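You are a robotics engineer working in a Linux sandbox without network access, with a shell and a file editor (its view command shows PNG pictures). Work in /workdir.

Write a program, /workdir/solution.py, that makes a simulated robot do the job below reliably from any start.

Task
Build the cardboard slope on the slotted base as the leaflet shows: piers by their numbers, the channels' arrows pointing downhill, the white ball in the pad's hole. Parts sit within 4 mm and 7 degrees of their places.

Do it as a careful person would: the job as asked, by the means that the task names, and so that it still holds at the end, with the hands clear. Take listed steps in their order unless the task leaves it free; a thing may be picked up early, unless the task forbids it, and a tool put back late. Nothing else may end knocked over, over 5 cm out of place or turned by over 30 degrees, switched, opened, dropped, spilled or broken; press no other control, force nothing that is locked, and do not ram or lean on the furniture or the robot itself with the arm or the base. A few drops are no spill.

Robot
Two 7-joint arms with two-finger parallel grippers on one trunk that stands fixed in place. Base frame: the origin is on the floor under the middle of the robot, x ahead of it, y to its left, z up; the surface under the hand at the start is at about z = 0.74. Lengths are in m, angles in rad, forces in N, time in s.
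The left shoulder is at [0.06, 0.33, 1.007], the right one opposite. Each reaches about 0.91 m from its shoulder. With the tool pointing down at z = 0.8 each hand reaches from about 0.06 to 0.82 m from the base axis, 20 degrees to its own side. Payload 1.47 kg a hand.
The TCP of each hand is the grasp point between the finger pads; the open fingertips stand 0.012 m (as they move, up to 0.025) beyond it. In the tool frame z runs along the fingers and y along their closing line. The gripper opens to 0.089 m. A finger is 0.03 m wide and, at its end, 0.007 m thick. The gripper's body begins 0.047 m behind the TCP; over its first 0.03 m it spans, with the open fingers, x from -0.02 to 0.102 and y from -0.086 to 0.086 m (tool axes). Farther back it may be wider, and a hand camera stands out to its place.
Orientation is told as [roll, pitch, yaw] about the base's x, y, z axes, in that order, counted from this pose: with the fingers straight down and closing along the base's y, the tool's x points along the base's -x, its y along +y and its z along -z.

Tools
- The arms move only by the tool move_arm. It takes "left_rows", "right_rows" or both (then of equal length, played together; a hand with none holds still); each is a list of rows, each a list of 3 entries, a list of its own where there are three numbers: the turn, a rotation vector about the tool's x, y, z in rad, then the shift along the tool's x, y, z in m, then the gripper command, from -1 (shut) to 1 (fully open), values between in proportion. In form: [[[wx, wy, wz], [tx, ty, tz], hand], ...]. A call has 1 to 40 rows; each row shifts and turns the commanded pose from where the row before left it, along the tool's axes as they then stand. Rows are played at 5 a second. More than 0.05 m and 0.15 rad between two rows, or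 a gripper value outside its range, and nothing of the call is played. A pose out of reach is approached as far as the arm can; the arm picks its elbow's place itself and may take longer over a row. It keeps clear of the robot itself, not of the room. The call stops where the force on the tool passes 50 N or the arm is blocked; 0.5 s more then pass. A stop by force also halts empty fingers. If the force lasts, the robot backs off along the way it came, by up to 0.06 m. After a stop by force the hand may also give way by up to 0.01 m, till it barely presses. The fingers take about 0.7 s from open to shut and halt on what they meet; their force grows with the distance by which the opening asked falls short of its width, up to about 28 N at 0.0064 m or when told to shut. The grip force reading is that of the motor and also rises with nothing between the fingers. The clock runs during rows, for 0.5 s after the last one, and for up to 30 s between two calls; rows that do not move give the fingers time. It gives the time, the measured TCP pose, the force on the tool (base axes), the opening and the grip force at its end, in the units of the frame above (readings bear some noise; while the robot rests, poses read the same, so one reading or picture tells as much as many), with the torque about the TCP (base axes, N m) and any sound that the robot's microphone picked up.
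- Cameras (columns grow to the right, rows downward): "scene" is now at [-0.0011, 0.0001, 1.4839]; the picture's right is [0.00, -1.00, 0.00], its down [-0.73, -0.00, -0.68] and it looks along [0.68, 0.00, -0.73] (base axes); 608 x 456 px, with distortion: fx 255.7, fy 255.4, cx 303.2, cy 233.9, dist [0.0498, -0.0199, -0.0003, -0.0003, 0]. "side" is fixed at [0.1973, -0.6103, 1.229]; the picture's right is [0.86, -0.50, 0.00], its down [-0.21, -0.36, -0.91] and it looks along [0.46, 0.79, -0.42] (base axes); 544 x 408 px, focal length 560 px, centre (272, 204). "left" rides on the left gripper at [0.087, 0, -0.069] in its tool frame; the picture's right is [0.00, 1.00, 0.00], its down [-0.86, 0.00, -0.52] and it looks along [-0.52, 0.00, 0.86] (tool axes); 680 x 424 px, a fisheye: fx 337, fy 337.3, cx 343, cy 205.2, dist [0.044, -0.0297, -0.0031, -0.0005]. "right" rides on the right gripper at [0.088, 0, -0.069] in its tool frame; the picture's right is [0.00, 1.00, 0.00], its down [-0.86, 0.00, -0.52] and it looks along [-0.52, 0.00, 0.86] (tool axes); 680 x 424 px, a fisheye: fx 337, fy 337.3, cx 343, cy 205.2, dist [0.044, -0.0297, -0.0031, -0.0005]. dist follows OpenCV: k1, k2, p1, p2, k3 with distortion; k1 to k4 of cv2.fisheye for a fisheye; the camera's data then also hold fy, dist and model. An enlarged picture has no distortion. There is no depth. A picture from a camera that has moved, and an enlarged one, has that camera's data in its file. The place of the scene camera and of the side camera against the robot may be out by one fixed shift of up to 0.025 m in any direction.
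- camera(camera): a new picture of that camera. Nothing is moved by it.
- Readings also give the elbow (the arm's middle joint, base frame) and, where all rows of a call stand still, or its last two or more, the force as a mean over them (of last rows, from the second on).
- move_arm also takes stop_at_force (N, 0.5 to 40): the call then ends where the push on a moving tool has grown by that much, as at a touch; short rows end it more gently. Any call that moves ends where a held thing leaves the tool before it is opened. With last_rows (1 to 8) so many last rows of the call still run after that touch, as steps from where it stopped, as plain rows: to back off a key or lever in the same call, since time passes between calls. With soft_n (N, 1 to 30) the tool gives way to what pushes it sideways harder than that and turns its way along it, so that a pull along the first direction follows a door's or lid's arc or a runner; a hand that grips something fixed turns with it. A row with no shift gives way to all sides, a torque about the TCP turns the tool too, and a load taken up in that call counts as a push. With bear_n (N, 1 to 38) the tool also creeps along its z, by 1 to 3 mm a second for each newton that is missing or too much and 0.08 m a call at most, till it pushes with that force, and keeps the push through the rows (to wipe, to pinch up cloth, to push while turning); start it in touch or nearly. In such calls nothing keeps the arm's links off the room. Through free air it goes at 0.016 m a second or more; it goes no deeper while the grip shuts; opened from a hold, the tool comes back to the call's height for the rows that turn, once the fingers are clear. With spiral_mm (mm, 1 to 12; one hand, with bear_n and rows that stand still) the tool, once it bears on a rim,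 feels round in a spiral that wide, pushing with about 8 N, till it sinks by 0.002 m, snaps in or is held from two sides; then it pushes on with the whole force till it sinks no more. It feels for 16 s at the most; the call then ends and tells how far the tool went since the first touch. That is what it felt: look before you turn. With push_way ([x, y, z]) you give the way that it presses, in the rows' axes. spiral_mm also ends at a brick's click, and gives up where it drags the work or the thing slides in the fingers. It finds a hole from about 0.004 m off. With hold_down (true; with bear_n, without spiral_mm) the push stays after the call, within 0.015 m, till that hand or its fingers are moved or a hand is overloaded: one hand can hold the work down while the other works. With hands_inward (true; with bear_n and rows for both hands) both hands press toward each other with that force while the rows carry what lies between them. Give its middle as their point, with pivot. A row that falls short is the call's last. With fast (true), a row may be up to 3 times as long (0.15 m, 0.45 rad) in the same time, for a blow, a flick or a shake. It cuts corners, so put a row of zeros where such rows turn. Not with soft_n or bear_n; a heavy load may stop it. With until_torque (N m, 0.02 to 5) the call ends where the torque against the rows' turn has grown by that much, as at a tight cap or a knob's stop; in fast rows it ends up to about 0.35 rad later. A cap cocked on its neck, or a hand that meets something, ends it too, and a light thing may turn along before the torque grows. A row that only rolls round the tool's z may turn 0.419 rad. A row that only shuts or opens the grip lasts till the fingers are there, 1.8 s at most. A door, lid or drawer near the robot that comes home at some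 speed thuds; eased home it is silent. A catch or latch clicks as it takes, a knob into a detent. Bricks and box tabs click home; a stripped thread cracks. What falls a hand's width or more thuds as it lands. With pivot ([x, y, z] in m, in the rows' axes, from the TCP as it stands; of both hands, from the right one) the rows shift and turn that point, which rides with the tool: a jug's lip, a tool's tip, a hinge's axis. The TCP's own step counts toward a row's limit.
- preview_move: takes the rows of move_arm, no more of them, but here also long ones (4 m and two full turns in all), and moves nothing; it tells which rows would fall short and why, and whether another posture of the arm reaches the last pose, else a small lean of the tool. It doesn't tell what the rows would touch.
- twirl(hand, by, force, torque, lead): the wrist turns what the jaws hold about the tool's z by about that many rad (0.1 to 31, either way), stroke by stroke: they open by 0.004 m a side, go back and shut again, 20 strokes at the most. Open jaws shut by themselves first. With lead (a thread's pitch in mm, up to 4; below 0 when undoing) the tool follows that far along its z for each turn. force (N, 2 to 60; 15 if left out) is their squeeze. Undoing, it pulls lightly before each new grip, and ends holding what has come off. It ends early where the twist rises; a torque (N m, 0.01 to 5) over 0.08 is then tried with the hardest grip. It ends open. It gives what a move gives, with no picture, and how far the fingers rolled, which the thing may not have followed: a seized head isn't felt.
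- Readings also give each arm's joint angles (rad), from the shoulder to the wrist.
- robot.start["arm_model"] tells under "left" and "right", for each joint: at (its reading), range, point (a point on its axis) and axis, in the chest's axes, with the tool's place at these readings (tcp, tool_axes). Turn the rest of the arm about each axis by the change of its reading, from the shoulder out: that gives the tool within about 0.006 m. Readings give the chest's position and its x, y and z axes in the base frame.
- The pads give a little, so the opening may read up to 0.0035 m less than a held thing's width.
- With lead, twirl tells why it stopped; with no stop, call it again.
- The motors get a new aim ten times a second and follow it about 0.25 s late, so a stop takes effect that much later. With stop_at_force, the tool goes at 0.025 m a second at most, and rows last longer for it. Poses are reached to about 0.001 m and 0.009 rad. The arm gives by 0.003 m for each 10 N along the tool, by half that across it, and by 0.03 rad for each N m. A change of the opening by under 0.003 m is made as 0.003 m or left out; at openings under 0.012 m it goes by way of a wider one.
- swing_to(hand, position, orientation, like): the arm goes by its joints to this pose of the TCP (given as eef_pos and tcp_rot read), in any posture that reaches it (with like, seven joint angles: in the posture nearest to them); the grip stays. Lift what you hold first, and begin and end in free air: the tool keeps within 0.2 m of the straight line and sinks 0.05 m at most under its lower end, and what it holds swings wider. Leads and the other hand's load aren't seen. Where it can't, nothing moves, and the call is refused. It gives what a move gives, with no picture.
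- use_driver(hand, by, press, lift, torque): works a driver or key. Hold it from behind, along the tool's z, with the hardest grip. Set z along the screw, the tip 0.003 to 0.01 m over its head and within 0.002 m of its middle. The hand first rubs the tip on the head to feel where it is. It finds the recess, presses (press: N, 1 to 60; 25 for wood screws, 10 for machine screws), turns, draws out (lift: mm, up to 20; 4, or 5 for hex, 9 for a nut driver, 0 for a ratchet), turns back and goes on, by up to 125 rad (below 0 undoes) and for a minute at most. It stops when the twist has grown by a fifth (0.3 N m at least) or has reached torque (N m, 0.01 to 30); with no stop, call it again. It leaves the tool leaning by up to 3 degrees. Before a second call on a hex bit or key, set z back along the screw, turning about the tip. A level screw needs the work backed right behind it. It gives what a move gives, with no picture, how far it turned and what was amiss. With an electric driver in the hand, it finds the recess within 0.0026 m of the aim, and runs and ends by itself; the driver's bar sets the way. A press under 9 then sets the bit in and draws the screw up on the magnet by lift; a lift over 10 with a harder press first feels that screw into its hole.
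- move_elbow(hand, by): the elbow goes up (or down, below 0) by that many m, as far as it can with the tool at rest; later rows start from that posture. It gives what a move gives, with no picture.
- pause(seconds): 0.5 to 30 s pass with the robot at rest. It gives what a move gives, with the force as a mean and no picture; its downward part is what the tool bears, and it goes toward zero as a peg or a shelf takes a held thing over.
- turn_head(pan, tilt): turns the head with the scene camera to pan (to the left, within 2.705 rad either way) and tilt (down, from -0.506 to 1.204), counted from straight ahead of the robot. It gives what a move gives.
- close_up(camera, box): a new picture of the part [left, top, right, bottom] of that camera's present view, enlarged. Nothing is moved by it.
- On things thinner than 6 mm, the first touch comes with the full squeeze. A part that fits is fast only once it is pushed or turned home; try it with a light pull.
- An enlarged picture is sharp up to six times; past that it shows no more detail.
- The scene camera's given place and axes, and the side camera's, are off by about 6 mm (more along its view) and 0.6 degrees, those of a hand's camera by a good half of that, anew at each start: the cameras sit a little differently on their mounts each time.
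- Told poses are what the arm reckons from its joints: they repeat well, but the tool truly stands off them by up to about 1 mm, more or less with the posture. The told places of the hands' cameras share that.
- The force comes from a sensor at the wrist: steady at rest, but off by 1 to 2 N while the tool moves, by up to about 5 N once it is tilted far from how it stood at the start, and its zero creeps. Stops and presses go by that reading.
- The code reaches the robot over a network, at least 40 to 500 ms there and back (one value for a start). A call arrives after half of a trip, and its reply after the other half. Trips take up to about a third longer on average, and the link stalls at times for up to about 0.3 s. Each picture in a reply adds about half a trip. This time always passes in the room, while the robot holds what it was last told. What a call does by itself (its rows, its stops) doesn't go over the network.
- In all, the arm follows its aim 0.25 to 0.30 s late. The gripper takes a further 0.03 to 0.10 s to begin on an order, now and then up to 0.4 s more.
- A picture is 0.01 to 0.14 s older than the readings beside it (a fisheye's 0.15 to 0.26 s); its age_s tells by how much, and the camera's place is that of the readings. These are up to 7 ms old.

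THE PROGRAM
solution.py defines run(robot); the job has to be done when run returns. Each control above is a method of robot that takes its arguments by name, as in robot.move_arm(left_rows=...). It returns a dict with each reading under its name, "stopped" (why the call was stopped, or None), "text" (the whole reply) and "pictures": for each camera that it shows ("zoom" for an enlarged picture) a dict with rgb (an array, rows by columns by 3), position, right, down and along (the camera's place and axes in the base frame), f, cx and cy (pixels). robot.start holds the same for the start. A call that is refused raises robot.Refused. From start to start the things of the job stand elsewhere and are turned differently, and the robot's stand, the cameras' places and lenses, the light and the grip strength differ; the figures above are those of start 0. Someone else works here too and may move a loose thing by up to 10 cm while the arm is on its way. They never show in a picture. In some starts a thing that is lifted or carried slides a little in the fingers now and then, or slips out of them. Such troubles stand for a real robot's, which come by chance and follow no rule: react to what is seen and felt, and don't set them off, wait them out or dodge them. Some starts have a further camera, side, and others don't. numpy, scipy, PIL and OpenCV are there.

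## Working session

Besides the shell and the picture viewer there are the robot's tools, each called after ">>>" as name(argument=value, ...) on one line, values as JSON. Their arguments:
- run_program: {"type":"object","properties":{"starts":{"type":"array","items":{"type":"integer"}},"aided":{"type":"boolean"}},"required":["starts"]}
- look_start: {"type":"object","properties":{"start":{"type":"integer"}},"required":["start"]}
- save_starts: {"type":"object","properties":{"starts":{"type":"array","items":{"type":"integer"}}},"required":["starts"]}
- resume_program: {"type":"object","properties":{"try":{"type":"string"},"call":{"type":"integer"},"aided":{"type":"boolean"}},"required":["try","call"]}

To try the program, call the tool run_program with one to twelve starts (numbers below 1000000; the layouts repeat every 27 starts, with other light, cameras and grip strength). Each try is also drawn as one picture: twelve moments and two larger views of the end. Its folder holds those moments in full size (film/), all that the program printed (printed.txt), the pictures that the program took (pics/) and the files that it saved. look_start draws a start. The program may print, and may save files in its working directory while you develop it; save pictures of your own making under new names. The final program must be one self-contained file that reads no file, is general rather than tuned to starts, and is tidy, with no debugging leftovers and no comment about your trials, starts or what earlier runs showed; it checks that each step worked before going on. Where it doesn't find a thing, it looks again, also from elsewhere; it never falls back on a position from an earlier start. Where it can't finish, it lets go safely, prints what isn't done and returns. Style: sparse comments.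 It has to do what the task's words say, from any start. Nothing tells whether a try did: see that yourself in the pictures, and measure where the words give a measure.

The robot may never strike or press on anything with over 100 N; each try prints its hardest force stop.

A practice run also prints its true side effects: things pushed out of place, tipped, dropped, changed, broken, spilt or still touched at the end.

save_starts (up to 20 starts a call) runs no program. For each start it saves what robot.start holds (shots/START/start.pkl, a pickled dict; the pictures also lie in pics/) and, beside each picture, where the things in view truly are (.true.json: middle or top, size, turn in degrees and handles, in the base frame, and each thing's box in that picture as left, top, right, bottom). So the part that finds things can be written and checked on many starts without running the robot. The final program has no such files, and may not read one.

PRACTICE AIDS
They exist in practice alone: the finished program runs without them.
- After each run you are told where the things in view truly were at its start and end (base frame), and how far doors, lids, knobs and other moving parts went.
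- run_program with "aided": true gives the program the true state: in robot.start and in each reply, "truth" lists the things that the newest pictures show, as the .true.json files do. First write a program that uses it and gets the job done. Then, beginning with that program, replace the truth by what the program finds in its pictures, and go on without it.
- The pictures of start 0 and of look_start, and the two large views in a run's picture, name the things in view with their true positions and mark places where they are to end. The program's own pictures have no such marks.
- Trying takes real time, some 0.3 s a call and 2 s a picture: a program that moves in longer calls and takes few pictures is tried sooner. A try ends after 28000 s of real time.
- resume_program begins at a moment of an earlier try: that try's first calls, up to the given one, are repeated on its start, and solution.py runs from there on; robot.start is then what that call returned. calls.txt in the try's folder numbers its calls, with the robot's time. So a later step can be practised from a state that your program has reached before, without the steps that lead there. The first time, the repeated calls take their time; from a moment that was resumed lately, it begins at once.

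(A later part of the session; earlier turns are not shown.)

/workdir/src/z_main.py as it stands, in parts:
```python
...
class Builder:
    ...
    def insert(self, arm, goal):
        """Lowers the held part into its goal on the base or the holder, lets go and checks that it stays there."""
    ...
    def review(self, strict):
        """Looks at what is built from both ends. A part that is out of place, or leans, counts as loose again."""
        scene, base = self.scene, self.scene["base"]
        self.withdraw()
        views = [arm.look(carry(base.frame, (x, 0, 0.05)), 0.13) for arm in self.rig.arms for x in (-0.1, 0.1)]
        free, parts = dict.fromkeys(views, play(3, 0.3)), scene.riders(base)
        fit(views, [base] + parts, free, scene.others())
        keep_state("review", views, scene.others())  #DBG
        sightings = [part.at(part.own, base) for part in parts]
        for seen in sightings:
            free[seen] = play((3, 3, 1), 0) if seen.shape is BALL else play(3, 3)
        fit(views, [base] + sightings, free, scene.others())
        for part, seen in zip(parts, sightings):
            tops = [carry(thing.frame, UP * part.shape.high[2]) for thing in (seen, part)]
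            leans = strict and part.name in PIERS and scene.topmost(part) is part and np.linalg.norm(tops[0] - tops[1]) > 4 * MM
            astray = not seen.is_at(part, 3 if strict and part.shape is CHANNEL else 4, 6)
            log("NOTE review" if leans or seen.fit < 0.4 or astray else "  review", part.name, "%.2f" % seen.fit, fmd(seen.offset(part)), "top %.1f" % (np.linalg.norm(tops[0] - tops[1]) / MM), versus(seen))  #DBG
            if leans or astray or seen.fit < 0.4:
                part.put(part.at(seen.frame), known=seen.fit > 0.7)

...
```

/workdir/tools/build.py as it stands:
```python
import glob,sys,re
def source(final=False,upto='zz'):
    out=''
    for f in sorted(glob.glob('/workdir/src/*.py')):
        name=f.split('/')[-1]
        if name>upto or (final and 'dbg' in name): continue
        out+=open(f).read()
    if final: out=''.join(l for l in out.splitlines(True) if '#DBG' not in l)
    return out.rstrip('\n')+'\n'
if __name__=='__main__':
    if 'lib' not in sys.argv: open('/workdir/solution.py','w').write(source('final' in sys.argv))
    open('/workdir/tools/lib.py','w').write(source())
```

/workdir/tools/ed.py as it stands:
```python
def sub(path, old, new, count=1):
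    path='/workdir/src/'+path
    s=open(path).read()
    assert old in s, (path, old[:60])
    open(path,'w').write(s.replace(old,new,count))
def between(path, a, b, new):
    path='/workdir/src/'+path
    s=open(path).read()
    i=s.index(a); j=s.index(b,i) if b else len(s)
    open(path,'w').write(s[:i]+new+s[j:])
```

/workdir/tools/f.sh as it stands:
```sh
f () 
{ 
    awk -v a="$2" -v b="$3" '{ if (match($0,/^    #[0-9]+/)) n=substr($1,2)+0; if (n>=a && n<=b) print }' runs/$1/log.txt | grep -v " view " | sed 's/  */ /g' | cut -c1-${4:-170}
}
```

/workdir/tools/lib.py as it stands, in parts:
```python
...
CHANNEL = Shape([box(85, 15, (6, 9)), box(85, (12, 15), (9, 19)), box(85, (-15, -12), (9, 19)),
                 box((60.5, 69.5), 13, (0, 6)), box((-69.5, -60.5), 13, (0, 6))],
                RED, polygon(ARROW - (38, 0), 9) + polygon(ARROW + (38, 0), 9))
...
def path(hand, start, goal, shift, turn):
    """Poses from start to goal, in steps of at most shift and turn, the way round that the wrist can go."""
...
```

View /workdir/runs/042_start68/film.png

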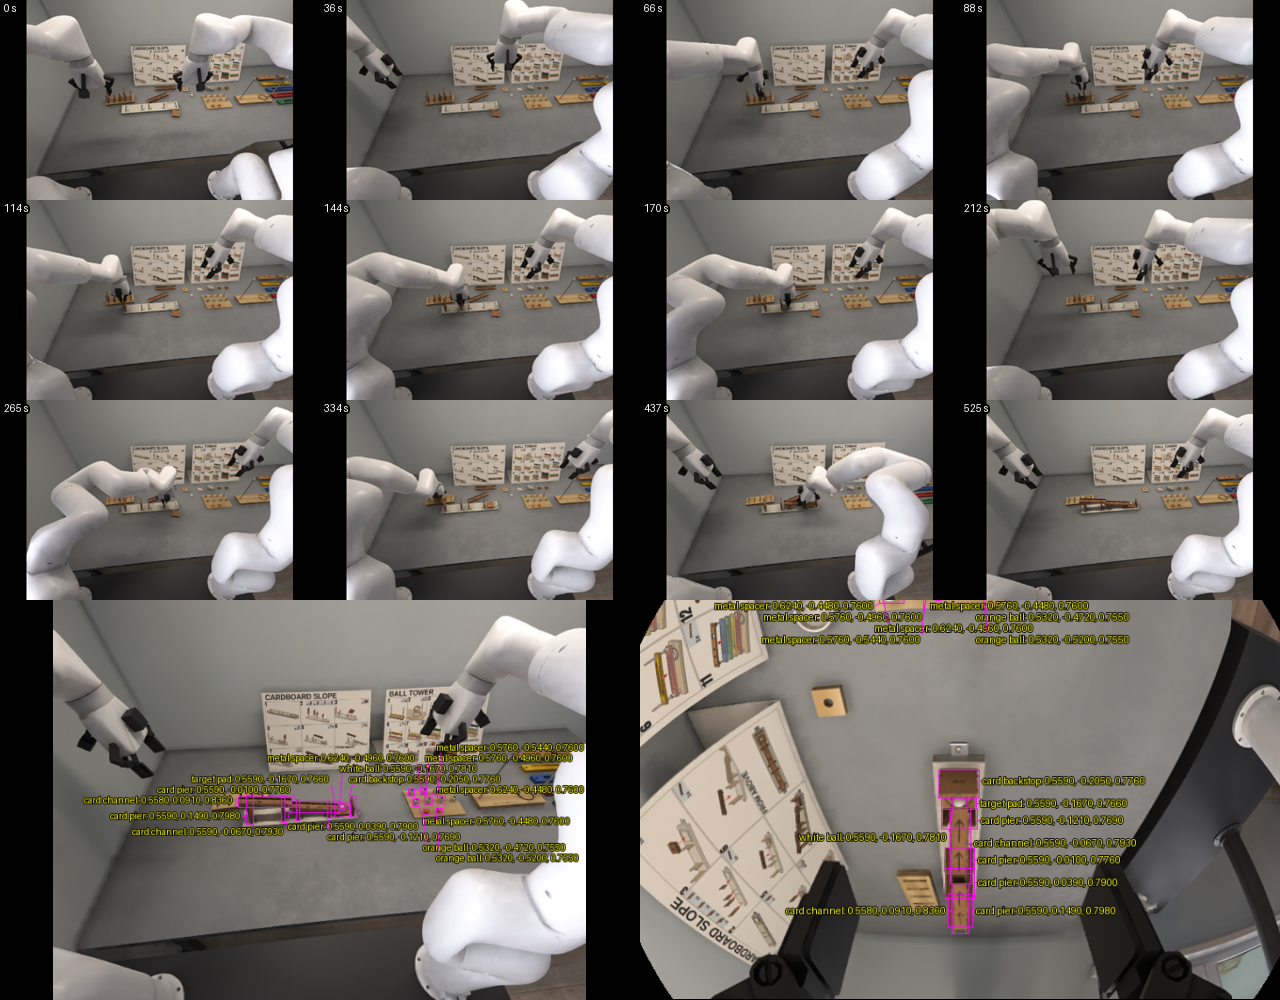

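```bash
cd /workdir; ls runs/042_start68 | grep -v pkl; ls runs/042_start68/pics | tail -4; grep -h "channel" runs/042_start68/log.txt | grep -v confirm | cut -c1-220; source tools/f.sh; f 042_start68 218 232 200
```

```text
calls.txt
film
film.png
log.txt
pics
printed.txt
solution.py
306_zoom.json
306_zoom.png
307_zoom.json
307_zoom.png
seek lower channel 0.77 [ 749.9 -156.5  739.6] [ -0.1  -0.1 -92.3]
seek upper channel 0.68 [652.7 -84.6 739.9] [  0.    0.  112.6]
== lower channel right cost 7.4 grip [21.8 -0.  30.5] [180.  16.  -0.] open 42 to base [557.9 -62.9 783.2] [  0.    8.3 -90. ]
  inspect lower channel base 1.00 [-0.2  0.6  0.4] [ 0.  0. -0.] part 0.93 [-0.6  0.1  0. ] [0.8 0.2 0.1] dev [-5.6 -1.7 24.6] [0.9 0.  0.1] vs truth [0.2 0.5 0.4]
  inspect lower channel base 1.00 [-0.7  0.4  0.3] [0. 0. 0.] part 0.89 [ 1.1 -0.2  0.7] [-0.9 -0.7  0. ] dev [-0.5  0.2 15.2] [-0.5 -0.7 -0. ] vs truth [-0.1 -1.8  1.3]
  inspect lower channel base 0.98 [-1.   0.3  0.3] [0.  0.  0.1] part 0.91 [ 0.2 -0.   0. ] [ 0.2 -0.9  0. ] dev [-1.5  1.1  1.7] [ 0.8 -0.8 -1.8] vs truth [-0.3 -1.6  2. ]
  inspect lower channel base 1.00 [-0.5  0.5  0.6] [ 0.  0. -0.] part 0.96 [ 0.6  0.4 -0.3] [ 0.9 -0.1 -1.1] dev [ 0.6  0.3 -0.3] [ 0.9 -0.1 -1.1] vs truth [ 0.   1.2 -0. ]
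== upper channel right cost 0.5 grip [ 0.   0.  29.7] [180.   0. 180.] open 42 to base [558.8  96.1 827. ] [  0.    8.3 -90. ]
  inspect upper channel base 0.99 [1.4 0.5 0.8] [ 0.   0.  -0.2] part 0.99 [ 0.1  0.4 -2.1] [-0.3 -0.  -0.1] dev [-5.7 -0.7 22.4] [-0.5  0.2  0.1] vs truth [ 0.4 -0.8  0.6]
  inspect upper channel base 1.00 [ 1.1 -0.3 -0.6] [ 0.   0.  -0.1] part 0.97 [ 0.1 -1.  -1.8] [-0.2 -0.1  0.1] dev [-2.  -0.1 13.7] [-0.1  0.1  0.1] vs truth [ 0.  -0.9  1. ]
  inspect upper channel base 0.99 [ 2.4  0.4 -0.7] [ 0.  0. -0.] part 0.95 [ 1.6 -0.1  0.6] [ 0.8 -0.4  0.1] dev [ 1.5 -0.2  0.6] [ 0.8 -0.4  0.1] vs truth [ 0.5 -0.7 -0.6]
  review lower channel 0.99 [1.5 0.4 0.3] [ 0.9 -0.2 -1.1] top 1.5 vs truth [ 0.2 -1.1 -0.5]
  review upper channel 0.97 [ 2.3 -0.3  0.8] [ 0.1 -0.1  0.1] top 2.5 vs truth [-0.  -0.  -0.1]
 #218 437s r [558.9 -88. 812.2] y88.2 l[24.7 -1.3] w30.0/20 F[-0.2 -2. 6.2] e-0.28 J[0.3 0.4 0.1 2. 0.7 0.6 1.4] {'bear_n': 7, 'spiral_mm': 3, 'push_way': [0.41580026948703913, -0.005348512671356863, 
 TEXT the right tool went since the first touch: [-0.0005, 0.0012, 0.0]
 SPIRAL [-1.8 1.1 1.7] [ 0.6 0.1 -1.7]
NOTE tilt 61 5 560 -8 777
NOTE tilt 45 6 558 -118 769
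 inspect lower channel base 0.98 [-1. 0.3 0.3] [0. 0. 0.1] part 0.91 [ 0.2 -0. 0. ] [ 0.2 -0.9 0. ] dev [-1.5 1.1 1.7] [ 0.8 -0.8 -1.8] vs truth [-0.3 -1.6 2. ]
 #220 440s r [558.6 -88.1 812.1] y88.3 l[24.6 -1.1] w39.6/0 F[ 0.3 0.3 -0.1] e-0.28 J[0.3 0.4 0.1 2. 0.7 0.6 1.4] 
 #221 442s r [557.3 -87.3 842.7] y88.8 l[24.6 -0.9] w39.6/0 F[0. 0. 0.1] e-0.28 J[0.3 0.4 0.1 2. 0.6 0.7 1.5] 
NOTE tilt 61 1 559 -10 776
NOTE tilt 45 3 559 -121 769
 inspect lower channel base 1.00 [-0.5 0.5 0.6] [ 0. 0. -0.] part 0.96 [ 0.6 0.4 -0.3] [ 0.9 -0.1 -1.1] dev [ 0.6 0.3 -0.3] [ 0.9 -0.1 -1.1] vs truth [ 0. 1.2 -0. ]
== upper channel right cost 0.5 grip [ 0. 0. 29.7] [180. 0. 180.] open 42 to base [558.8 96.1 827. ] [ 0. 8.3 -90. ]
 #223 444s l [ 440.9 339.5 1051.6] y-90.1 l[-14.8 0.1] w88.8/0 F[-0.4 0. -0.4] e0.37 J[ 0.4 -0.4 -0.5 2.1 0.1 1.4 1.5] 
 #224 445s r [557.1 -87.4 895. ] y88.8 l[24.6 -0.9] w39.6/0 F[ 0. -0.1 -0.1] e-0.29 J[0.3 0.3 0. 2. 0.6 0.8 1.6] 
 #225 448s r [652.5 -83.7 890.9] y112.9 l[-0.2 0.4] w42.4/0 F[0.1 0.3 0.2] e-0.24 J[ 0.4 0.7 -0. 1.3 0. 1.2 1.5] 
 confirm upper channel 0.98 [-0.3 0. 1.1] [ 0.3 -0. 0.1] vs truth [-0.8 0.4 1.6]
 #227 453s r [651.7 -84. 791. ] y112.9 l[-0.1 0.4] w42.4/0 F[0.2 0.1 0.1] e-0.23 J[ 0.4 0.8 -0. 1.4 0. 0.9 1.5] {'stop_at_force': 6} 
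 confirm upper channel 0.97 [-0.3 0.2 0.2] [0.2 0.3 0.1] vs truth [-0.8 0.1 1.8]
 #229 454s r [652.7 -85.3 792.4] y112.9 l[-0.1 0.4] w42.4/0 F[0.2 0.3 0.1] e-0.23 J[ 0.4 0.8 -0. 1.4 0. 1. 1.5] 
 #230 457s r [652.3 -84.9 769.5] y112.9 l[-0.1 0.4] w42.4/0 F[0.2 0.2 0. ] e-0.23 J[ 0.4 0.8 -0. 1.4 0. 0.9 1.5] {'stop_at_force': 5} 
 at grip [0.1 0.1 1.5] [ 0.1 -0.4 0. ] 
 #231 458s r [652.7 -84.7 771.2] y112.9 l[-0.1 0.4] w30.0/22 F[0. 0.1 1.9] e-0.23 J[ 0.4 0.8 -0. 1.4 0. 0.9 1.5] 
 #232 460s r [652.9 -85.3 788.3] y112.9 l[-0.1 0.4] w30.0/22 F[0.1 0. 0. ] e-0.23 J[ 0.4 0.8 -0. 1.4 0. 0.9 1.5] 
```

```bash
cd /workdir; source tools/f.sh; f 042_start73 186 204 220 | cut -c1-220; echo; f 042_start67 143 152 200
```

```text
 #186 298s r [699.7 -42.9 793.2] y-98.2 l[ 8.4 -0.9] w42.4/0 F[-0.3 -0.1 0.4] e-0.27 J[ 0.2 1. 0.4 1.1 -0.2 1. -0.9] {'stop_at_force': 6} 
 confirm lower channel 1.0 [-1. 0.2 0.7] [ 0.1 0.3 -0.4] vs truth [1.1 0. 1.6]
 #188 299s r [698.5 -43. 793.6] y-98.3 l[ 8.5 -1. ] w42.4/0 F[-0.1 -0.3 0.1] e-0.27 J[ 0.2 1. 0.4 1.1 -0.2 1. -0.9] 
 #189 301s r [698.6 -43. 770.1] y-98.3 l[ 8.4 -0.9] w42.4/0 F[ 0.3 -0.1 0.3] e-0.27 J[ 0.2 1. 0.4 1.1 -0.2 1. -0.9] {'stop_at_force': 5} 
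 at grip [-0.5 0.3 0.2] [ 0.4 -0.1 0.2] 
 #190 302s r [698.6 -43. 770.1] y-98.3 l[ 8.5 -1. ] w30.0/16 F[0.2 0. 0.2] e-0.27 J[ 0.2 1. 0.4 1.1 -0.2 1. -0.9] 
 #191 304s r [698.2 -42.8 788.2] y-98.3 l[ 8.5 -1. ] w30.0/16 F[ 0.6 -0.3 0.2] e-0.27 J[ 0.2 1. 0.4 1.1 -0.2 1. -0.9] 
 #192 307s r [560. 63.8 836.1] y-90.4 l[16.4 0.1] w30.0/16 F[ 0.2 -0.5 0.6] e-0.27 J[ 0.2 0.7 0.6 1.7 -0.1 0.7 -0.9] 
 inspect lower channel base 1.00 [-0.9 -1. -0.4] [0. 0. 0.1] part 0.96 [ 1.6 0.6 -4.8] [ 0.9 -3.6 0. ] dev [-3.7 1.5 21.8] [ 0.8 -3.3 -0.3] vs truth [ 1.5 0.2 -0.5]
 #194 309s r [560.5 63.7 828.7] y-90.4 l[20.1 1.1] w30.0/16 F[-0.1 -0.2 -0.1] e-0.28 J[ 0.1 0.7 0.6 1.7 -0.1 0.7 -1. ] {'stop_at_force': 5} 
 inspect lower channel base 1.00 [-0.2 0.1 -0.5] [0. 0. 0.1] part 0.94 [ 0.7 0.4 -0.3] [ 0.1 -0. -0.1] dev [-4.1 0.9 15.4] [-0.1 0.4 -0.4] vs truth [ 1. -0.2 0.2]
 #196 311s r [560.2 61. 825.2] y-90.5 l[20.1 1.1] w30.0/16 F[ 0.2 -0.5 0.2] e-0.28 J[ 0.1 0.7 0.6 1.7 -0.1 0.7 -1. ] 
 #197 312s r [559.9 62.4 826.3] y-90.4 l[20.1 1.1] w30.0/16 F[ 0.5 -0.3 -0.1] e-0.28 J[ 0.1 0.7 0.6 1.7 -0.1 0.7 -1. ] 
 ready [-2.5 0.2 13.2] [-0.1 0.4 -0.3]
 #198 314s r [560.5 62.5 820. ] y-90.5 l[20. 1.] w30.0/16 F[ 0.1 -0.1 0.9] e-0.28 J[ 0.1 0.7 0.6 1.7 -0.1 0.7 -1. ] {'stop_at_force': 4} stopped in row 11 (right hand): the force on the tool change
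 down [-1.7 0.9 6.9] [-0.1 0.3 -0.4]
 #199 315s r [560. 62.3 821.2] y-90.4 l[20.1 1.1] w30.0/16 F[ 0.2 -0.1 0.1] e-0.28 J[ 0.1 0.7 0.6 1.7 -0.1 0.7 -1. ] 
 #200 323s r [562.3 57.5 813.2] y-89.0 l[20.4 1.9] w30.0/16 F[-0.3 -0.7 0.9] e-0.28 J[ 0.1 0.7 0.6 1.7 -0.1 0.7 -1. ] {'bear_n': 7, 'spiral_mm': 3, 'push_way': [-0.34195826344932, 0.02067206545921295, 0.9394877390197147]
 TEXT the right tool went since the first touch: [0.0017, -0.006, -0.0058]
 SPIRAL [4.1 2. 1. ] [-0.7 0.7 1. ]
NOTE tilt 61 4 559 138 776
NOTE tilt 45 3 560 30 770
 inspect lower channel base 1.00 [-0. -0.6 -0.3] [0. 0. 0.2] part 0.96 [-0.5 -0.5 0.2] [ 0.3 -1.2 0.1] dev [3.3 2. 1.1] [-0.4 -0.6 1. ] vs truth [ 0.6 -0.6 0.1]
 #202 325s r [562.4 57.6 813.3] y-89.0 l[20.4 1.9] w39.7/0 F[ 0.1 -0.3 0. ] e-0.28 J[ 0.1 0.7 0.6 1.7 -0.1 0.7 -1. ] 
 #203 326s r [564.1 57.1 848.7] y-89.0 l[20.4 1.9] w39.7/0 F[0.1 0. 0. ] e-0.29 J[ 0.1 0.7 0.6 1.7 -0.1 0.7 -1. ] 
NOTE tilt 45 0 559 30 769
 inspect lower channel base 0.99 [ 0.2 -0.2 0.1] [0. 0. 0.3] part 0.91 [ 3.7 1.1 -0.6] [ 1. -0. -0.1] dev [ 3.7 0.9 -0.6] [ 1. -0. -0.1] vs truth [ 0.9 -1. -0.2]
SETBACK lower channel the lower channel didn't stay in its place
FIND lower channel [561. 80. 792.]

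 #143 230s r [ 557.4 -118.5 796. ] y-90.9 l[ 0.2 -0.1] w49.7/11 F[ 0.4 -0.5 0.3] e-0.26 J[ 0.4 0.5 0. 1.9 -0. 0.7 -1.1] {'stop_at_force': 5} 
 inspect pad base 1.00 [ 0.1 -0.4 0.3] [0. 0. 0.] part 0.90 [ 0.2 -0.1 0.8] [ 0.1 0.1 -0.3] dev [-0.4 1.7 7.5] [-0. -0.4 -0.5] vs truth [-0. -1. -0.2]
 #145 231s r [ 559.4 -118.5 796. ] y-90.9 l[ 0.2 -0. ] w49.7/11 F[ 0. -0.7 0.3] e-0.26 J[ 0.4 0.5 0. 1.9 -0. 0.7 -1.1] 
 ready [-0.4 -0.2 7.5] [ 0.1 -0.4 -0.5]
 #146 234s r [ 559.5 -118.2 791.2] y-90.9 l[ 0.2 -0.1] w49.7/11 F[-0.4 -0.9 0.2] e-0.26 J[ 0.4 0.5 0. 1.9 -0. 0.7 -1.1] {'stop_at_force': 4} stopped in row 10 (right hand): the force on the tool chang
 down [-0.1 -0.4 2.7] [-0. -0.4 -0.5]
 #147 234s r [ 559.6 -117.2 793.4] y-90.9 l[ 0.2 -0.1] w49.7/11 F[-0.1 -0.5 0.1] e-0.26 J[ 0.4 0.5 0. 1.9 -0. 0.7 -1.1] 
 #148 243s r [ 558.6 -117.5 784.9] y-90.0 l[-0. -0.2] w49.7/11 F[-0.2 -0.8 0.8] e-0.26 J[ 0.4 0.5 0. 1.9 -0. 0.7 -1.1] {'bear_n': 7, 'spiral_mm': 3, 'push_way': [0.004576674159082145, 0.00079604223572
 TEXT the right tool went since the first touch: [-0.0013, 0.0, -0.0066]
 SPIRAL [ 0.5 0.5 -3.6] [-0.1 -0.2 0.4]
NOTE poor fit in hand pad 0.23
 inspect pad base 0.98 [ 0.3 -0.1 0. ] [0. 0. 0.1] part 0.47 [ 0.9 -0.5 1.7] [ -0.1 -12.9 -0.4] dev [-0.2 0.5 -1.8] [ -0.2 -13.1 -0. ] vs truth [-0.4 -0. -2.8]
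 #150 245s r [ 558.7 -117.4 784.9] y-90.0 l[-0. -0.2] w59.8/0 F[ 0.2 -0.7 0.2] e-0.26 J[ 0.4 0.5 0. 1.9 -0. 0.7 -1.1] 
 #151 247s r [ 558.9 -117.2 820.2] y-90.0 l[-0. -0.3] w59.8/0 F[ 0.2 -0.1 0.4] e-0.27 J[ 0.4 0.4 0. 1.9 -0. 0.8 -1.1] 
 inspect pad base 0.98 [ 0.4 -0.2 -0.3] [ 0. 0. -0.] part 1.00 [-0.1 0.2 0.2] [ 0. -0.5 -0.1] dev [-0.2 0.1 0.2] [ 0. -0.5 -0.1] vs truth [-0.3 -1.1 -0.1]
== backstop left cost 2.5 grip [ 0. -2.2 60.6] [-180. -10. 90.] open 20 to base [ 559.1 -155.2 745.7] [ 0. 0. -89.6]
```

```bash
cd /workdir; python - <<'E'
import sys; sys.path.insert(0,'tools')
from ed import *
sub('z_main.py','3 if strict and part.shape is CHANNEL else 4','2.5 if strict and part.shape is CHANNEL else 4')
E
python tools/build.py
```

```text
(no output)
```

>>> run_program(starts=[74,75,76,77,79,80,81,82,83,84,85,105], aided=true)

```text
start 74: the program ran to its end; ended at 468 s after 271 calls; force stops 0; side effects: none; picture: runs/043_start74/film.png
truly, at the start (base frame, m): card pier middle [0.713, 0.142, 0.798], turned -88.0 degrees; card pier middle [0.709, 0.262, 0.79], turned -88.0 degrees; card pier middle [0.714, 0.102, 0.776], turned -88.0 degrees; card pier middle [0.71, 0.222, 0.769], turned -88.0 degrees; card backstop middle [0.712, 0.182, 0.776], turned -88.0 degrees; card channel middle [0.709, -0.196, 0.749], turned -101.0 degrees; card channel middle [0.781, -0.125, 0.749], turned -89.0 degrees; target pad middle [0.567, -0.367, 0.748], turned -96.0 degrees; white ball middle [0.629, -0.289, 0.749], turned 162.0 degrees; pier holder middle [0.712, 0.182, 0.749], turned -88.0 degrees; orange ball middle [0.582, -0.472, 0.755], turned 90.0 degrees; metal spacer middle [0.626, -0.448, 0.76], turned -90.0 degrees;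 metal spacer middle [0.674, -0.448, 0.76], turned -90.0 degrees; metal spacer middle [0.626, -0.496, 0.76], turned -90.0 degrees; orange ball middle [0.582, -0.52, 0.755], turned 90.0 degrees; metal spacer middle [0.674, -0.496, 0.76], turned -90.0 degrees
truly, at the end (base frame, m): card pier middle [0.608, 0.15, 0.798], turned -90.0 degrees; card pier middle [0.609, 0.04, 0.79], turned -90.0 degrees; card pier middle [0.609, -0.01, 0.776], turned -90.0 degrees; card pier middle [0.609, -0.12, 0.769], turned -90.0 degrees; card backstop middle [0.61, -0.205, 0.776], turned -90.0 degrees; card channel middle [0.609, -0.067, 0.793], turned -90.0 degrees; card channel middle [0.609, 0.093, 0.836], turned -90.0 degrees; target pad middle [0.609, -0.168, 0.766], turned -90.0 degrees; white ball middle [0.609, -0.168, 0.781], turned 116.0 degrees; metal spacer middle [0.626, -0.448, 0.76], turned -90.0 degrees; orange ball middle [0.582, -0.472, 0.755], turned 90.0 degrees; metal spacer middle [0.626, -0.496, 0.76], turned -90.0 degrees; metal spacer middle [0.674, -0.448, 0.76], turned -90.0 degrees; orange ball middle [0.582, -0.52, 0.755], turned 90.0 degrees; metal spacer middle [0.674, -0.496, 0.76], turned -90.0 degrees; metal spacer middle [0.626, -0.544, 0.76], turned -90.0 degrees
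The slope is built.

start 75: the program ran to its end; ended at 580 s after 316 calls; force stops 0; side effects: none; picture: runs/043_start75/film.png
truly, at the start (base frame, m): card pier middle [0.686, 0.031, 0.798], turned -103.0 degrees; card pier middle [0.714, 0.147, 0.79], turned -103.0 degrees; card pier middle [0.677, -0.008, 0.776], turned -103.0 degrees; card pier middle [0.704, 0.108, 0.769], turned -103.0 degrees; card backstop middle [0.695, 0.069, 0.776], turned -103.0 degrees; card channel middle [0.658, -0.22, 0.749], turned -75.0 degrees; card channel middle [0.743, -0.214, 0.749], turned -77.0 degrees; target pad middle [0.601, -0.388, 0.748], turned -131.0 degrees; white ball middle [0.864, -0.337, 0.749], turned 109.0 degrees; metal spacer middle [0.576, -0.498, 0.76], turned -90.0 degrees; metal spacer middle [0.624, -0.498, 0.76], turned -90.0 degrees; ball rest middle [0.724, -0.365, 0.745], turned -90.0 degrees; orange ball middle [0.532, -0.522, 0.755], turned 90.0 degrees; metal spacer middle [0.576, -0.546, 0.76], turned -90.0 degrees; metal spacer middle [0.624, -0.546, 0.76], turned -90.0 degrees; catch dish middle [0.714, -0.485, 0.748], turned -90.0 degrees
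truly, at the end (base frame, m): card pier middle [0.559, 0.1, 0.798], turned -91.0 degrees; card pier middle [0.559, -0.01, 0.79], turned -90.0 degrees; card pier middle [0.559, -0.06, 0.776], turned -90.0 degrees; card pier middle [0.559, -0.17, 0.769], turned -90.0 degrees; card backstop middle [0.559, -0.255, 0.776], turned -90.0 degrees; card channel middle [0.559, 0.044, 0.836], turned -90.0 degrees; card channel middle [0.559, -0.116, 0.793], turned -90.0 degrees; target pad middle [0.558, -0.217, 0.766], turned -90.0 degrees; white ball middle [0.558, -0.217, 0.781], turned 16.0 degrees; metal spacer middle [0.576, -0.498, 0.76], turned -90.0 degrees; metal spacer middle [0.624, -0.498, 0.76], turned -90.0 degrees; orange ball middle [0.532, -0.522, 0.755], turned 90.0 degrees; metal spacer middle [0.576, -0.546, 0.76], turned -90.0 degrees; metal spacer middle [0.624, -0.546, 0.76], turned -90.0 degrees; orange ball middle [0.532, -0.57, 0.755], turned 90.0 degrees; metal spacer middle [0.576, -0.594, 0.76], turned -90.0 degrees
Trying again: the pier 2 slipped from the fingers
Trying again: the pier 3 slipped from the fingers
The slope is built.

start 76: the program ran to its end; ended at 394 s after 245 calls; force stops 0; side effects: none; picture: runs/043_start76/film.png
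truly, at the start (base frame, m): card pier middle [0.7, 0.2, 0.798], turned -81.0 degrees; card pier middle [0.681, 0.318, 0.79], turned -81.0 degrees; card pier middle [0.706, 0.16, 0.776], turned -81.0 degrees; card pier middle [0.687, 0.279, 0.769], turned -81.0 degrees; card backstop middle [0.694, 0.239, 0.776], turned -81.0 degrees; card channel middle [0.65, -0.008, 0.749], turned 77.0 degrees; card channel middle [0.721, -0.13, 0.749], turned -92.0 degrees; target pad middle [0.514, -0.216, 0.748], turned -83.0 degrees; white ball middle [0.833, -0.27, 0.749], turned -70.0 degrees; pier holder middle [0.694, 0.239, 0.749], turned -81.0 degrees
truly, at the end (base frame, m): card pier middle [0.559, 0.2, 0.798], turned -90.0 degrees; card pier middle [0.559, 0.09, 0.79], turned -90.0 degrees; card pier middle [0.559, 0.04, 0.776], turned -90.0 degrees; card pier middle [0.56, -0.07, 0.769], turned -90.0 degrees; card backstop middle [0.559, -0.155, 0.776], turned -90.0 degrees; card channel middle [0.559, 0.143, 0.836], turned -90.0 degrees; card channel middle [0.559, -0.016, 0.793], turned -90.0 degrees; target pad middle [0.559, -0.118, 0.766], turned -90.0 degrees; white ball middle [0.559, -0.118, 0.781], turned -141.0 degrees; metal spacer middle [0.576, -0.398, 0.76], turned -90.0 degrees; metal spacer middle [0.624, -0.398, 0.76], turned -90.0 degrees; orange ball middle [0.532, -0.422, 0.755], turned 90.0 degrees; metal spacer middle [0.576, -0.446, 0.76], turned -90.0 degrees; metal spacer middle [0.624, -0.446, 0.76], turned -90.0 degrees; orange ball middle [0.532, -0.47, 0.755], turned 90.0 degrees; metal spacer middle [0.576, -0.494, 0.76], turned -90.0 degrees
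The slope is built.

start 77: the program ran to its end; ended at 422 s after 241 calls; force stops 0; side effects: none; picture: runs/043_start77/film.png
truly, at the start (base frame, m): card pier middle [0.652, 0.098, 0.798], turned -90.0 degrees; card pier middle [0.653, 0.218, 0.79], turned -90.0 degrees; card pier middle [0.652, 0.058, 0.776], turned -90.0 degrees; card pier middle [0.653, 0.178, 0.769], turned -90.0 degrees; card backstop middle [0.653, 0.138, 0.776], turned -90.0 degrees; card channel middle [0.647, -0.063, 0.749], turned 67.0 degrees; card channel middle [0.729, -0.12, 0.749], turned -91.0 degrees; target pad middle [0.618, -0.305, 0.748], turned -11.0 degrees; white ball middle [0.863, -0.235, 0.749], turned -43.0 degrees; metal spacer middle [0.576, -0.398, 0.76], turned -90.0 degrees; orange ball middle [0.532, -0.422, 0.755], turned 90.0 degrees; metal spacer middle [0.624, -0.398, 0.76], turned -90.0 degrees; metal spacer middle [0.576, -0.446, 0.76], turned -90.0 degrees; orange ball middle [0.532, -0.47, 0.755], turned 90.0 degrees; metal spacer middle [0.624, -0.446, 0.76], turned -90.0 degrees
truly, at the end (base frame, m): card pier middle [0.559, 0.2, 0.798], turned -90.0 degrees; card pier middle [0.559, 0.09, 0.79], turned -90.0 degrees; card pier middle [0.559, 0.04, 0.776], turned -90.0 degrees; card pier middle [0.559, -0.07, 0.769], turned -90.0 degrees; card backstop middle [0.559, -0.155, 0.776], turned -90.0 degrees; card channel middle [0.559, 0.145, 0.836], turned -90.0 degrees; card channel middle [0.56, -0.017, 0.793], turned -90.0 degrees; target pad middle [0.559, -0.118, 0.766], turned 0.0 degrees; white ball middle [0.559, -0.118, 0.781], turned -128.0 degrees; metal spacer middle [0.576, -0.398, 0.76], turned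 -90.0 degrees; metal spacer middle [0.624, -0.398, 0.76], turned -90.0 degrees; orange ball middle [0.532, -0.422, 0.755], turned 90.0 degrees; metal spacer middle [0.576, -0.446, 0.76], turned -90.0 degrees; metal spacer middle [0.624, -0.446, 0.76], turned -90.0 degrees; orange ball middle [0.532, -0.47, 0.755], turned 90.0 degrees; metal spacer middle [0.576, -0.494, 0.76], turned -90.0 degrees
The slope is built.

start 79: the program ran to its end; ended at 451 s after 246 calls; force stops 0; side effects: none; picture: runs/043_start79/film.png
truly, at the start (base frame, m): card pier middle [0.672, 0.272, 0.798], turned -81.0 degrees; card pier middle [0.654, 0.391, 0.79], turned -81.0 degrees; card pier middle [0.678, 0.233, 0.776], turned -81.0 degrees; card pier middle [0.66, 0.351, 0.769], turned -81.0 degrees; card backstop middle [0.666, 0.312, 0.776], turned -81.0 degrees; card channel middle [0.626, 0.039, 0.749], turned 89.0 degrees; card channel middle [0.684, 0.067, 0.749], turned -85.0 degrees; target pad middle [0.612, -0.175, 0.748], turned -6.0 degrees; white ball middle [0.784, -0.104, 0.749], turned -8.0 degrees; metal spacer middle [0.576, -0.298, 0.76], turned -90.0 degrees; metal spacer middle [0.624, -0.298, 0.76], turned -90.0 degrees; orange ball middle [0.532, -0.322, 0.755], turned 90.0 degrees; ball rest middle [0.724, -0.165, 0.745], turned -90.0 degrees; pier holder middle [0.666, 0.312, 0.749], turned -81.0 degrees; metal spacer middle [0.576, -0.346, 0.76], turned -90.0 degrees; metal spacer middle [0.624, -0.346, 0.76], turned -90.0 degrees
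truly, at the end (base frame, m): card pier middle [0.559, 0.3, 0.798], turned -90.0 degrees; card pier middle [0.559, 0.19, 0.79], turned -90.0 degrees; card pier middle [0.559, 0.14, 0.776], turned -90.0 degrees; card pier middle [0.559, 0.03, 0.769], turned -90.0 degrees; card backstop middle [0.559, -0.055, 0.776], turned -90.0 degrees; card channel middle [0.56, 0.244, 0.836], turned -90.0 degrees; card channel middle [0.559, 0.085, 0.793], turned -90.0 degrees; target pad middle [0.559, -0.017, 0.766], turned 0.0 degrees; white ball middle [0.559, -0.017, 0.781], turned -107.0 degrees; metal spacer middle [0.576, -0.298, 0.76], turned -90.0 degrees; metal spacer middle [0.624, -0.298, 0.76], turned -90.0 degrees; orange ball middle [0.532, -0.322, 0.755], turned 90.0 degrees; metal spacer middle [0.576, -0.346, 0.76], turned -90.0 degrees; metal spacer middle [0.624, -0.346, 0.76], turned -90.0 degrees; orange ball middle [0.532, -0.37, 0.755], turned 90.0 degrees; metal spacer middle [0.576, -0.394, 0.76], turned -90.0 degrees
The slope is built.

start 80: the program ran to its end; ended at 517 s after 253 calls; force stops 0; side effects: none; picture: runs/043_start80/film.png
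truly, at the start (base frame, m): card pier middle [0.699, 0.104, 0.798], turned -78.0 degrees; card pier middle [0.674, 0.221, 0.79], turned -78.0 degrees; card pier middle [0.707, 0.064, 0.776], turned -78.0 degrees; card pier middle [0.682, 0.182, 0.769], turned -78.0 degrees; card backstop middle [0.691, 0.143, 0.776], turned -78.0 degrees; card channel middle [0.701, -0.228, 0.749], turned -72.0 degrees; card channel middle [0.814, -0.106, 0.749], turned -90.0 degrees; target pad middle [0.558, -0.309, 0.748], turned -140.0 degrees; white ball middle [0.73, -0.177, 0.749], turned -121.0 degrees; pier holder middle [0.691, 0.143, 0.749], turned -78.0 degrees
truly, at the end (base frame, m): card pier middle [0.609, 0.15, 0.798], turned -90.0 degrees; card pier middle [0.609, 0.04, 0.79], turned -90.0 degrees; card pier middle [0.609, -0.01, 0.776], turned -90.0 degrees; card pier middle [0.61, -0.12, 0.769], turned -90.0 degrees; card backstop middle [0.609, -0.205, 0.776], turned -90.0 degrees; card channel middle [0.61, -0.067, 0.793], turned -90.0 degrees; card channel middle [0.609, 0.093, 0.836], turned -90.0 degrees; target pad middle [0.609, -0.167, 0.766], turned -90.0 degrees; white ball middle [0.609, -0.167, 0.781], turned -149.0 degrees; metal spacer middle [0.626, -0.448, 0.76], turned -90.0 degrees; orange ball middle [0.582, -0.472, 0.755], turned 90.0 degrees; metal spacer middle [0.626, -0.496, 0.76], turned -90.0 degrees; metal spacer middle [0.674, -0.448, 0.76], turned -90.0 degrees; orange ball middle [0.582, -0.52, 0.755], turned 90.0 degrees; metal spacer middle [0.674, -0.496, 0.76], turned -90.0 degrees; metal spacer middle [0.626, -0.544, 0.76], turned -90.0 degrees
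The slope is built.

start 81: the program ran to its end; ended at 457 s after 240 calls; force stops 0; side effects: none; picture: runs/043_start81/film.png
truly, at the start (base frame, m): card pier middle [0.638, 0.217, 0.798], turned -92.0 degrees; card pier middle [0.643, 0.337, 0.79], turned -92.0 degrees; card pier middle [0.637, 0.177, 0.776], turned -92.0 degrees; card pier middle [0.641, 0.297, 0.769], turned -92.0 degrees; card backstop middle [0.64, 0.257, 0.776], turned -92.0 degrees; card channel middle [0.66, -0.055, 0.749], turned -97.0 degrees; card channel middle [0.736, 0.016, 0.749], turned -92.0 degrees; target pad middle [0.654, -0.198, 0.748], turned 31.0 degrees; white ball middle [0.774, -0.197, 0.749], turned -22.0 degrees; tower base middle [0.569, -0.645, 0.851], turned -90.0 degrees; metal spacer middle [0.576, -0.442, 0.76], turned -90.0 degrees; metal spacer middle [0.624, -0.442, 0.76], turned -90.0 degrees; metal spacer middle [0.576, -0.394, 0.76], turned -90.0 degrees; orange ball middle [0.532, -0.37, 0.755], turned 90.0 degrees; thumb nut middle [0.709, -0.505, 0.747], turned -90.0 degrees; metal spacer middle [0.624, -0.394, 0.76], turned -90.0 degrees
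truly, at the end (base frame, m): card pier middle [0.559, 0.3, 0.798], turned -90.0 degrees; card pier middle [0.559, 0.19, 0.79], turned -90.0 degrees; card pier middle [0.559, 0.14, 0.776], turned -90.0 degrees; card pier middle [0.559, 0.03, 0.769], turned -90.0 degrees; card backstop middle [0.559, -0.055, 0.776], turned -90.0 degrees; card channel middle [0.559, 0.084, 0.793], turned -90.0 degrees; card channel middle [0.558, 0.244, 0.836], turned -90.0 degrees; target pad middle [0.559, -0.018, 0.766], turned 90.0 degrees; white ball middle [0.559, -0.018, 0.781], turned -66.0 degrees; metal spacer middle [0.576, -0.298, 0.76], turned -90.0 degrees; metal spacer middle [0.624, -0.298, 0.76], turned -90.0 degrees; orange ball middle [0.532, -0.322, 0.755], turned 90.0 degrees; metal spacer middle [0.576, -0.346, 0.76], turned -90.0 degrees; metal spacer middle [0.624, -0.346, 0.76], turned -90.0 degrees; orange ball middle [0.532, -0.37, 0.755], turned 90.0 degrees; metal spacer middle [0.576, -0.394, 0.76], turned -90.0 degrees
The slope is built.

start 82: the program ran to its end; ended at 450 s after 243 calls; force stops 0; side effects: none; picture: runs/043_start82/film.png
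truly, at the start (base frame, m): card pier middle [0.658, 0.25, 0.798], turned -96.0 degrees; card pier middle [0.67, 0.37, 0.79], turned -96.0 degrees; card pier middle [0.654, 0.211, 0.776], turned -96.0 degrees; card pier middle [0.666, 0.33, 0.769], turned -96.0 degrees; card backstop middle [0.662, 0.29, 0.776], turned -96.0 degrees; card channel middle [0.665, -0.02, 0.749], turned -84.0 degrees; card channel middle [0.735, 0.077, 0.749], turned -92.0 degrees; target pad middle [0.61, -0.171, 0.748], turned -87.0 degrees; white ball middle [0.775, -0.129, 0.749], turned 150.0 degrees; pier holder middle [0.662, 0.29, 0.749], turned -96.0 degrees; orange ball middle [0.532, -0.322, 0.755], turned 90.0 degrees; metal spacer middle [0.576, -0.298, 0.76], turned -90.0 degrees; metal spacer middle [0.624, -0.298, 0.76], turned -90.0 degrees
truly, at the end (base frame, m): card pier middle [0.559, 0.3, 0.798], turned -90.0 degrees; card pier middle [0.559, 0.19, 0.79], turned -90.0 degrees; card pier middle [0.559, 0.14, 0.776], turned -90.0 degrees; card pier middle [0.559, 0.03, 0.769], turned -90.0 degrees; card backstop middle [0.559, -0.055, 0.776], turned -90.0 degrees; card channel middle [0.559, 0.084, 0.793], turned -90.0 degrees; card channel middle [0.559, 0.242, 0.836], turned -90.0 degrees; target pad middle [0.559, -0.017, 0.766], turned -90.0 degrees; white ball middle [0.559, -0.017, 0.781], turned 79.0 degrees; metal spacer middle [0.576, -0.298, 0.76], turned -90.0 degrees; metal spacer middle [0.624, -0.298, 0.76], turned -90.0 degrees; orange ball middle [0.532, -0.322, 0.755], turned 90.0 degrees; metal spacer middle [0.576, -0.346, 0.76], turned -90.0 degrees; metal spacer middle [0.624, -0.346, 0.76], turned -90.0 degrees; orange ball middle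 [0.532, -0.37, 0.755], turned 90.0 degrees; metal spacer middle [0.576, -0.394, 0.76], turned -90.0 degrees
The slope is built.

start 83: the program ran to its end; ended at 392 s after 246 calls; force stops 0; side effects: none; picture: runs/043_start83/film.png
truly, at the start (base frame, m): card pier middle [0.671, 0.213, 0.798], turned -74.0 degrees; card pier middle [0.638, 0.328, 0.79], turned -74.0 degrees; card pier middle [0.682, 0.175, 0.776], turned -74.0 degrees; card pier middle [0.649, 0.29, 0.769], turned -74.0 degrees; card backstop middle [0.66, 0.251, 0.776], turned -74.0 degrees; card channel middle [0.636, -0.175, 0.749], turned -94.0 degrees; card channel middle [0.717, 0.044, 0.749], turned -120.0 degrees; target pad middle [0.555, -0.276, 0.748], turned 131.0 degrees; white ball middle [0.74, -0.166, 0.749], turned -165.0 degrees; pier holder middle [0.66, 0.251, 0.749], turned -74.0 degrees
truly, at the end (base frame, m): card pier middle [0.559, 0.2, 0.798], turned -90.0 degrees; card pier middle [0.559, 0.09, 0.79], turned -90.0 degrees; card pier middle [0.559, 0.04, 0.776], turned -90.0 degrees; card pier middle [0.559, -0.07, 0.769], turned -90.0 degrees; card backstop middle [0.559, -0.155, 0.776], turned -90.0 degrees; card channel middle [0.559, -0.017, 0.793], turned -90.0 degrees; card channel middle [0.559, 0.144, 0.836], turned -90.0 degrees; target pad middle [0.559, -0.118, 0.766], turned 180.0 degrees; white ball middle [0.559, -0.118, 0.781], turned 156.0 degrees; metal spacer middle [0.576, -0.398, 0.76], turned -90.0 degrees; metal spacer middle [0.624, -0.398, 0.76], turned -90.0 degrees; orange ball middle [0.532, -0.422, 0.755], turned 90.0 degrees; metal spacer middle [0.576, -0.446, 0.76], turned -90.0 degrees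; metal spacer middle [0.624, -0.446, 0.76], turned -90.0 degrees; orange ball middle [0.532, -0.47, 0.755], turned 90.0 degrees; metal spacer middle [0.576, -0.494, 0.76], turned -90.0 degrees
The slope is built.

start 84: the program ran to its end; ended at 432 s after 258 calls; force stops 0; side effects: none; picture: runs/043_start84/film.png
truly, at the start (base frame, m): card pier middle [0.68, 0.157, 0.798], turned -96.0 degrees; card pier middle [0.693, 0.276, 0.79], turned -96.0 degrees; card pier middle [0.676, 0.117, 0.776], turned -96.0 degrees; card pier middle [0.689, 0.236, 0.769], turned -96.0 degrees; card backstop middle [0.684, 0.197, 0.776], turned -96.0 degrees; card channel middle [0.634, -0.033, 0.749], turned 90.0 degrees; card channel middle [0.714, -0.054, 0.749], turned -90.0 degrees; target pad middle [0.637, -0.242, 0.748], turned -99.0 degrees; white ball middle [0.785, -0.21, 0.749], turned -22.0 degrees; metal spacer middle [0.576, -0.398, 0.76], turned -90.0 degrees; orange ball middle [0.532, -0.422, 0.755], turned 90.0 degrees; metal spacer middle [0.624, -0.398, 0.76], turned -90.0 degrees; metal spacer middle [0.576, -0.446, 0.76], turned -90.0 degrees; ball rest middle [0.724, -0.265, 0.745], turned -90.0 degrees; orange ball middle [0.532, -0.47, 0.755], turned 90.0 degrees; pier holder middle [0.684, 0.197, 0.749], turned -96.0 degrees
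truly, at the end (base frame, m): card pier middle [0.559, 0.2, 0.798], turned -90.0 degrees; card pier middle [0.559, 0.09, 0.79], turned -90.0 degrees; card pier middle [0.559, 0.04, 0.776], turned -90.0 degrees; card pier middle [0.559, -0.07, 0.769], turned -90.0 degrees; card backstop middle [0.559, -0.155, 0.776], turned -90.0 degrees; card channel middle [0.559, 0.144, 0.836], turned -90.0 degrees; card channel middle [0.558, -0.016, 0.793], turned -90.0 degrees; target pad middle [0.558, -0.118, 0.766], turned -90.0 degrees; white ball middle [0.558, -0.118, 0.781], turned -102.0 degrees; metal spacer middle [0.576, -0.398, 0.76], turned -90.0 degrees; metal spacer middle [0.624, -0.398, 0.76], turned -90.0 degrees; orange ball middle [0.532, -0.422, 0.755], turned 90.0 degrees; metal spacer middle [0.576, -0.446, 0.76], turned -90.0 degrees; metal spacer middle [0.624, -0.446, 0.76], turned -90.0 degrees; orange ball middle [0.532, -0.47, 0.755], turned 90.0 degrees; metal spacer middle [0.576, -0.494, 0.76], turned -90.0 degrees
The slope is built.

start 85: the program ran to its end; ended at 400 s after 241 calls; force stops 0; side effects: none; picture: runs/043_start85/film.png
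truly, at the start (base frame, m): card pier middle [0.717, 0.077, 0.798], turned -88.0 degrees; card pier middle [0.713, 0.197, 0.79], turned -88.0 degrees; card pier middle [0.718, 0.037, 0.776], turned -88.0 degrees; card pier middle [0.714, 0.157, 0.769], turned -88.0 degrees; card backstop middle [0.715, 0.117, 0.776], turned -88.0 degrees; card channel middle [0.659, -0.107, 0.749], turned -84.0 degrees; card channel middle [0.729, -0.141, 0.749], turned -91.0 degrees; target pad middle [0.616, -0.371, 0.748], turned 49.0 degrees; white ball middle [0.832, -0.322, 0.749], turned -143.0 degrees; pier holder middle [0.715, 0.117, 0.749], turned -88.0 degrees; metal spacer middle [0.576, -0.448, 0.76], turned -90.0 degrees; orange ball middle [0.532, -0.472, 0.755], turned 90.0 degrees; metal spacer middle [0.624, -0.448, 0.76], turned -90.0 degrees; metal spacer middle [0.576, -0.496, 0.76], turned -90.0 degrees; orange ball middle [0.532, -0.52, 0.755], turned 90.0 degrees; metal spacer middle [0.624, -0.496, 0.76], turned -90.0 degrees
truly, at the end (base frame, m): card pier middle [0.559, 0.15, 0.798], turned -90.0 degrees; card pier middle [0.559, 0.04, 0.79], turned -90.0 degrees; card pier middle [0.559, -0.01, 0.776], turned -90.0 degrees; card pier middle [0.559, -0.12, 0.769], turned -90.0 degrees; card backstop middle [0.559, -0.205, 0.776], turned -90.0 degrees; card channel middle [0.559, 0.094, 0.836], turned -90.0 degrees; card channel middle [0.559, -0.066, 0.793], turned -90.0 degrees; target pad middle [0.558, -0.168, 0.766], turned 90.0 degrees; white ball middle [0.558, -0.168, 0.781], turned 133.0 degrees; metal spacer middle [0.576, -0.448, 0.76], turned -90.0 degrees; metal spacer middle [0.624, -0.448, 0.76], turned -90.0 degrees; orange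 ball middle [0.532, -0.472, 0.755], turned 90.0 degrees; metal spacer middle [0.576, -0.496, 0.76], turned -90.0 degrees; metal spacer middle [0.624, -0.496, 0.76], turned -90.0 degrees; orange ball middle [0.532, -0.52, 0.755], turned 90.0 degrees; metal spacer middle [0.576, -0.544, 0.76], turned -90.0 degrees
The slope is built.

start 105: the program ran to its end; ended at 509 s after 253 calls; force stops 0; side effects: none; picture: runs/043_start105/film.png
truly, at the start (base frame, m): card pier middle [0.665, 0.089, 0.798], turned -112.0 degrees; card pier middle [0.71, 0.201, 0.79], turned -112.0 degrees; card pier middle [0.65, 0.052, 0.776], turned -112.0 degrees; card pier middle [0.695, 0.164, 0.769], turned -112.0 degrees; card backstop middle [0.68, 0.126, 0.776], turned -112.0 degrees; card channel middle [0.64, -0.144, 0.749], turned -96.0 degrees; card channel middle [0.726, -0.138, 0.749], turned -99.0 degrees; target pad middle [0.519, -0.244, 0.748], turned -151.0 degrees; white ball middle [0.848, -0.276, 0.749], turned 83.0 degrees; metal spacer middle [0.576, -0.398, 0.76], turned -90.0 degrees; metal spacer middle [0.624, -0.398, 0.76], turned -90.0 degrees; orange ball middle [0.532, -0.422, 0.755], turned 90.0 degrees; metal spacer middle [0.576, -0.446, 0.76], turned -90.0 degrees; metal spacer middle [0.624, -0.446, 0.76], turned -90.0 degrees; orange ball middle [0.532, -0.47, 0.755], turned 90.0 degrees; peg board middle [0.579, -0.47, 0.749], turned -90.0 degrees
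truly, at the end (base frame, m): card pier middle [0.559, 0.2, 0.798], turned -90.0 degrees; card pier middle [0.559, 0.09, 0.79], turned -90.0 degrees; card pier middle [0.559, 0.04, 0.776], turned -90.0 degrees; card pier middle [0.559, -0.07, 0.769], turned -90.0 degrees; card backstop middle [0.559, -0.155, 0.776], turned -90.0 degrees; card channel middle [0.56, 0.144, 0.836], turned -90.0 degrees; card channel middle [0.559, -0.016, 0.793], turned -90.0 degrees; target pad middle [0.559, -0.118, 0.766], turned -179.0 degrees; white ball middle [0.559, -0.118, 0.781], turned -8.0 degrees; metal spacer middle [0.576, -0.398, 0.76], turned -90.0 degrees; metal spacer middle [0.624, -0.398, 0.76], turned -90.0 degrees; orange ball middle [0.532, -0.422, 0.755], turned 90.0 degrees; metal spacer middle [0.576, -0.446, 0.76], turned -90.0 degrees; metal spacer middle [0.624, -0.446, 0.76], turned -90.0 degrees; orange ball middle [0.532, -0.47, 0.755], turned 90.0 degrees; metal spacer middle [0.576, -0.494, 0.76], turned -90.0 degrees
Trying again: the pad isn't where it was
The slope is built.
```

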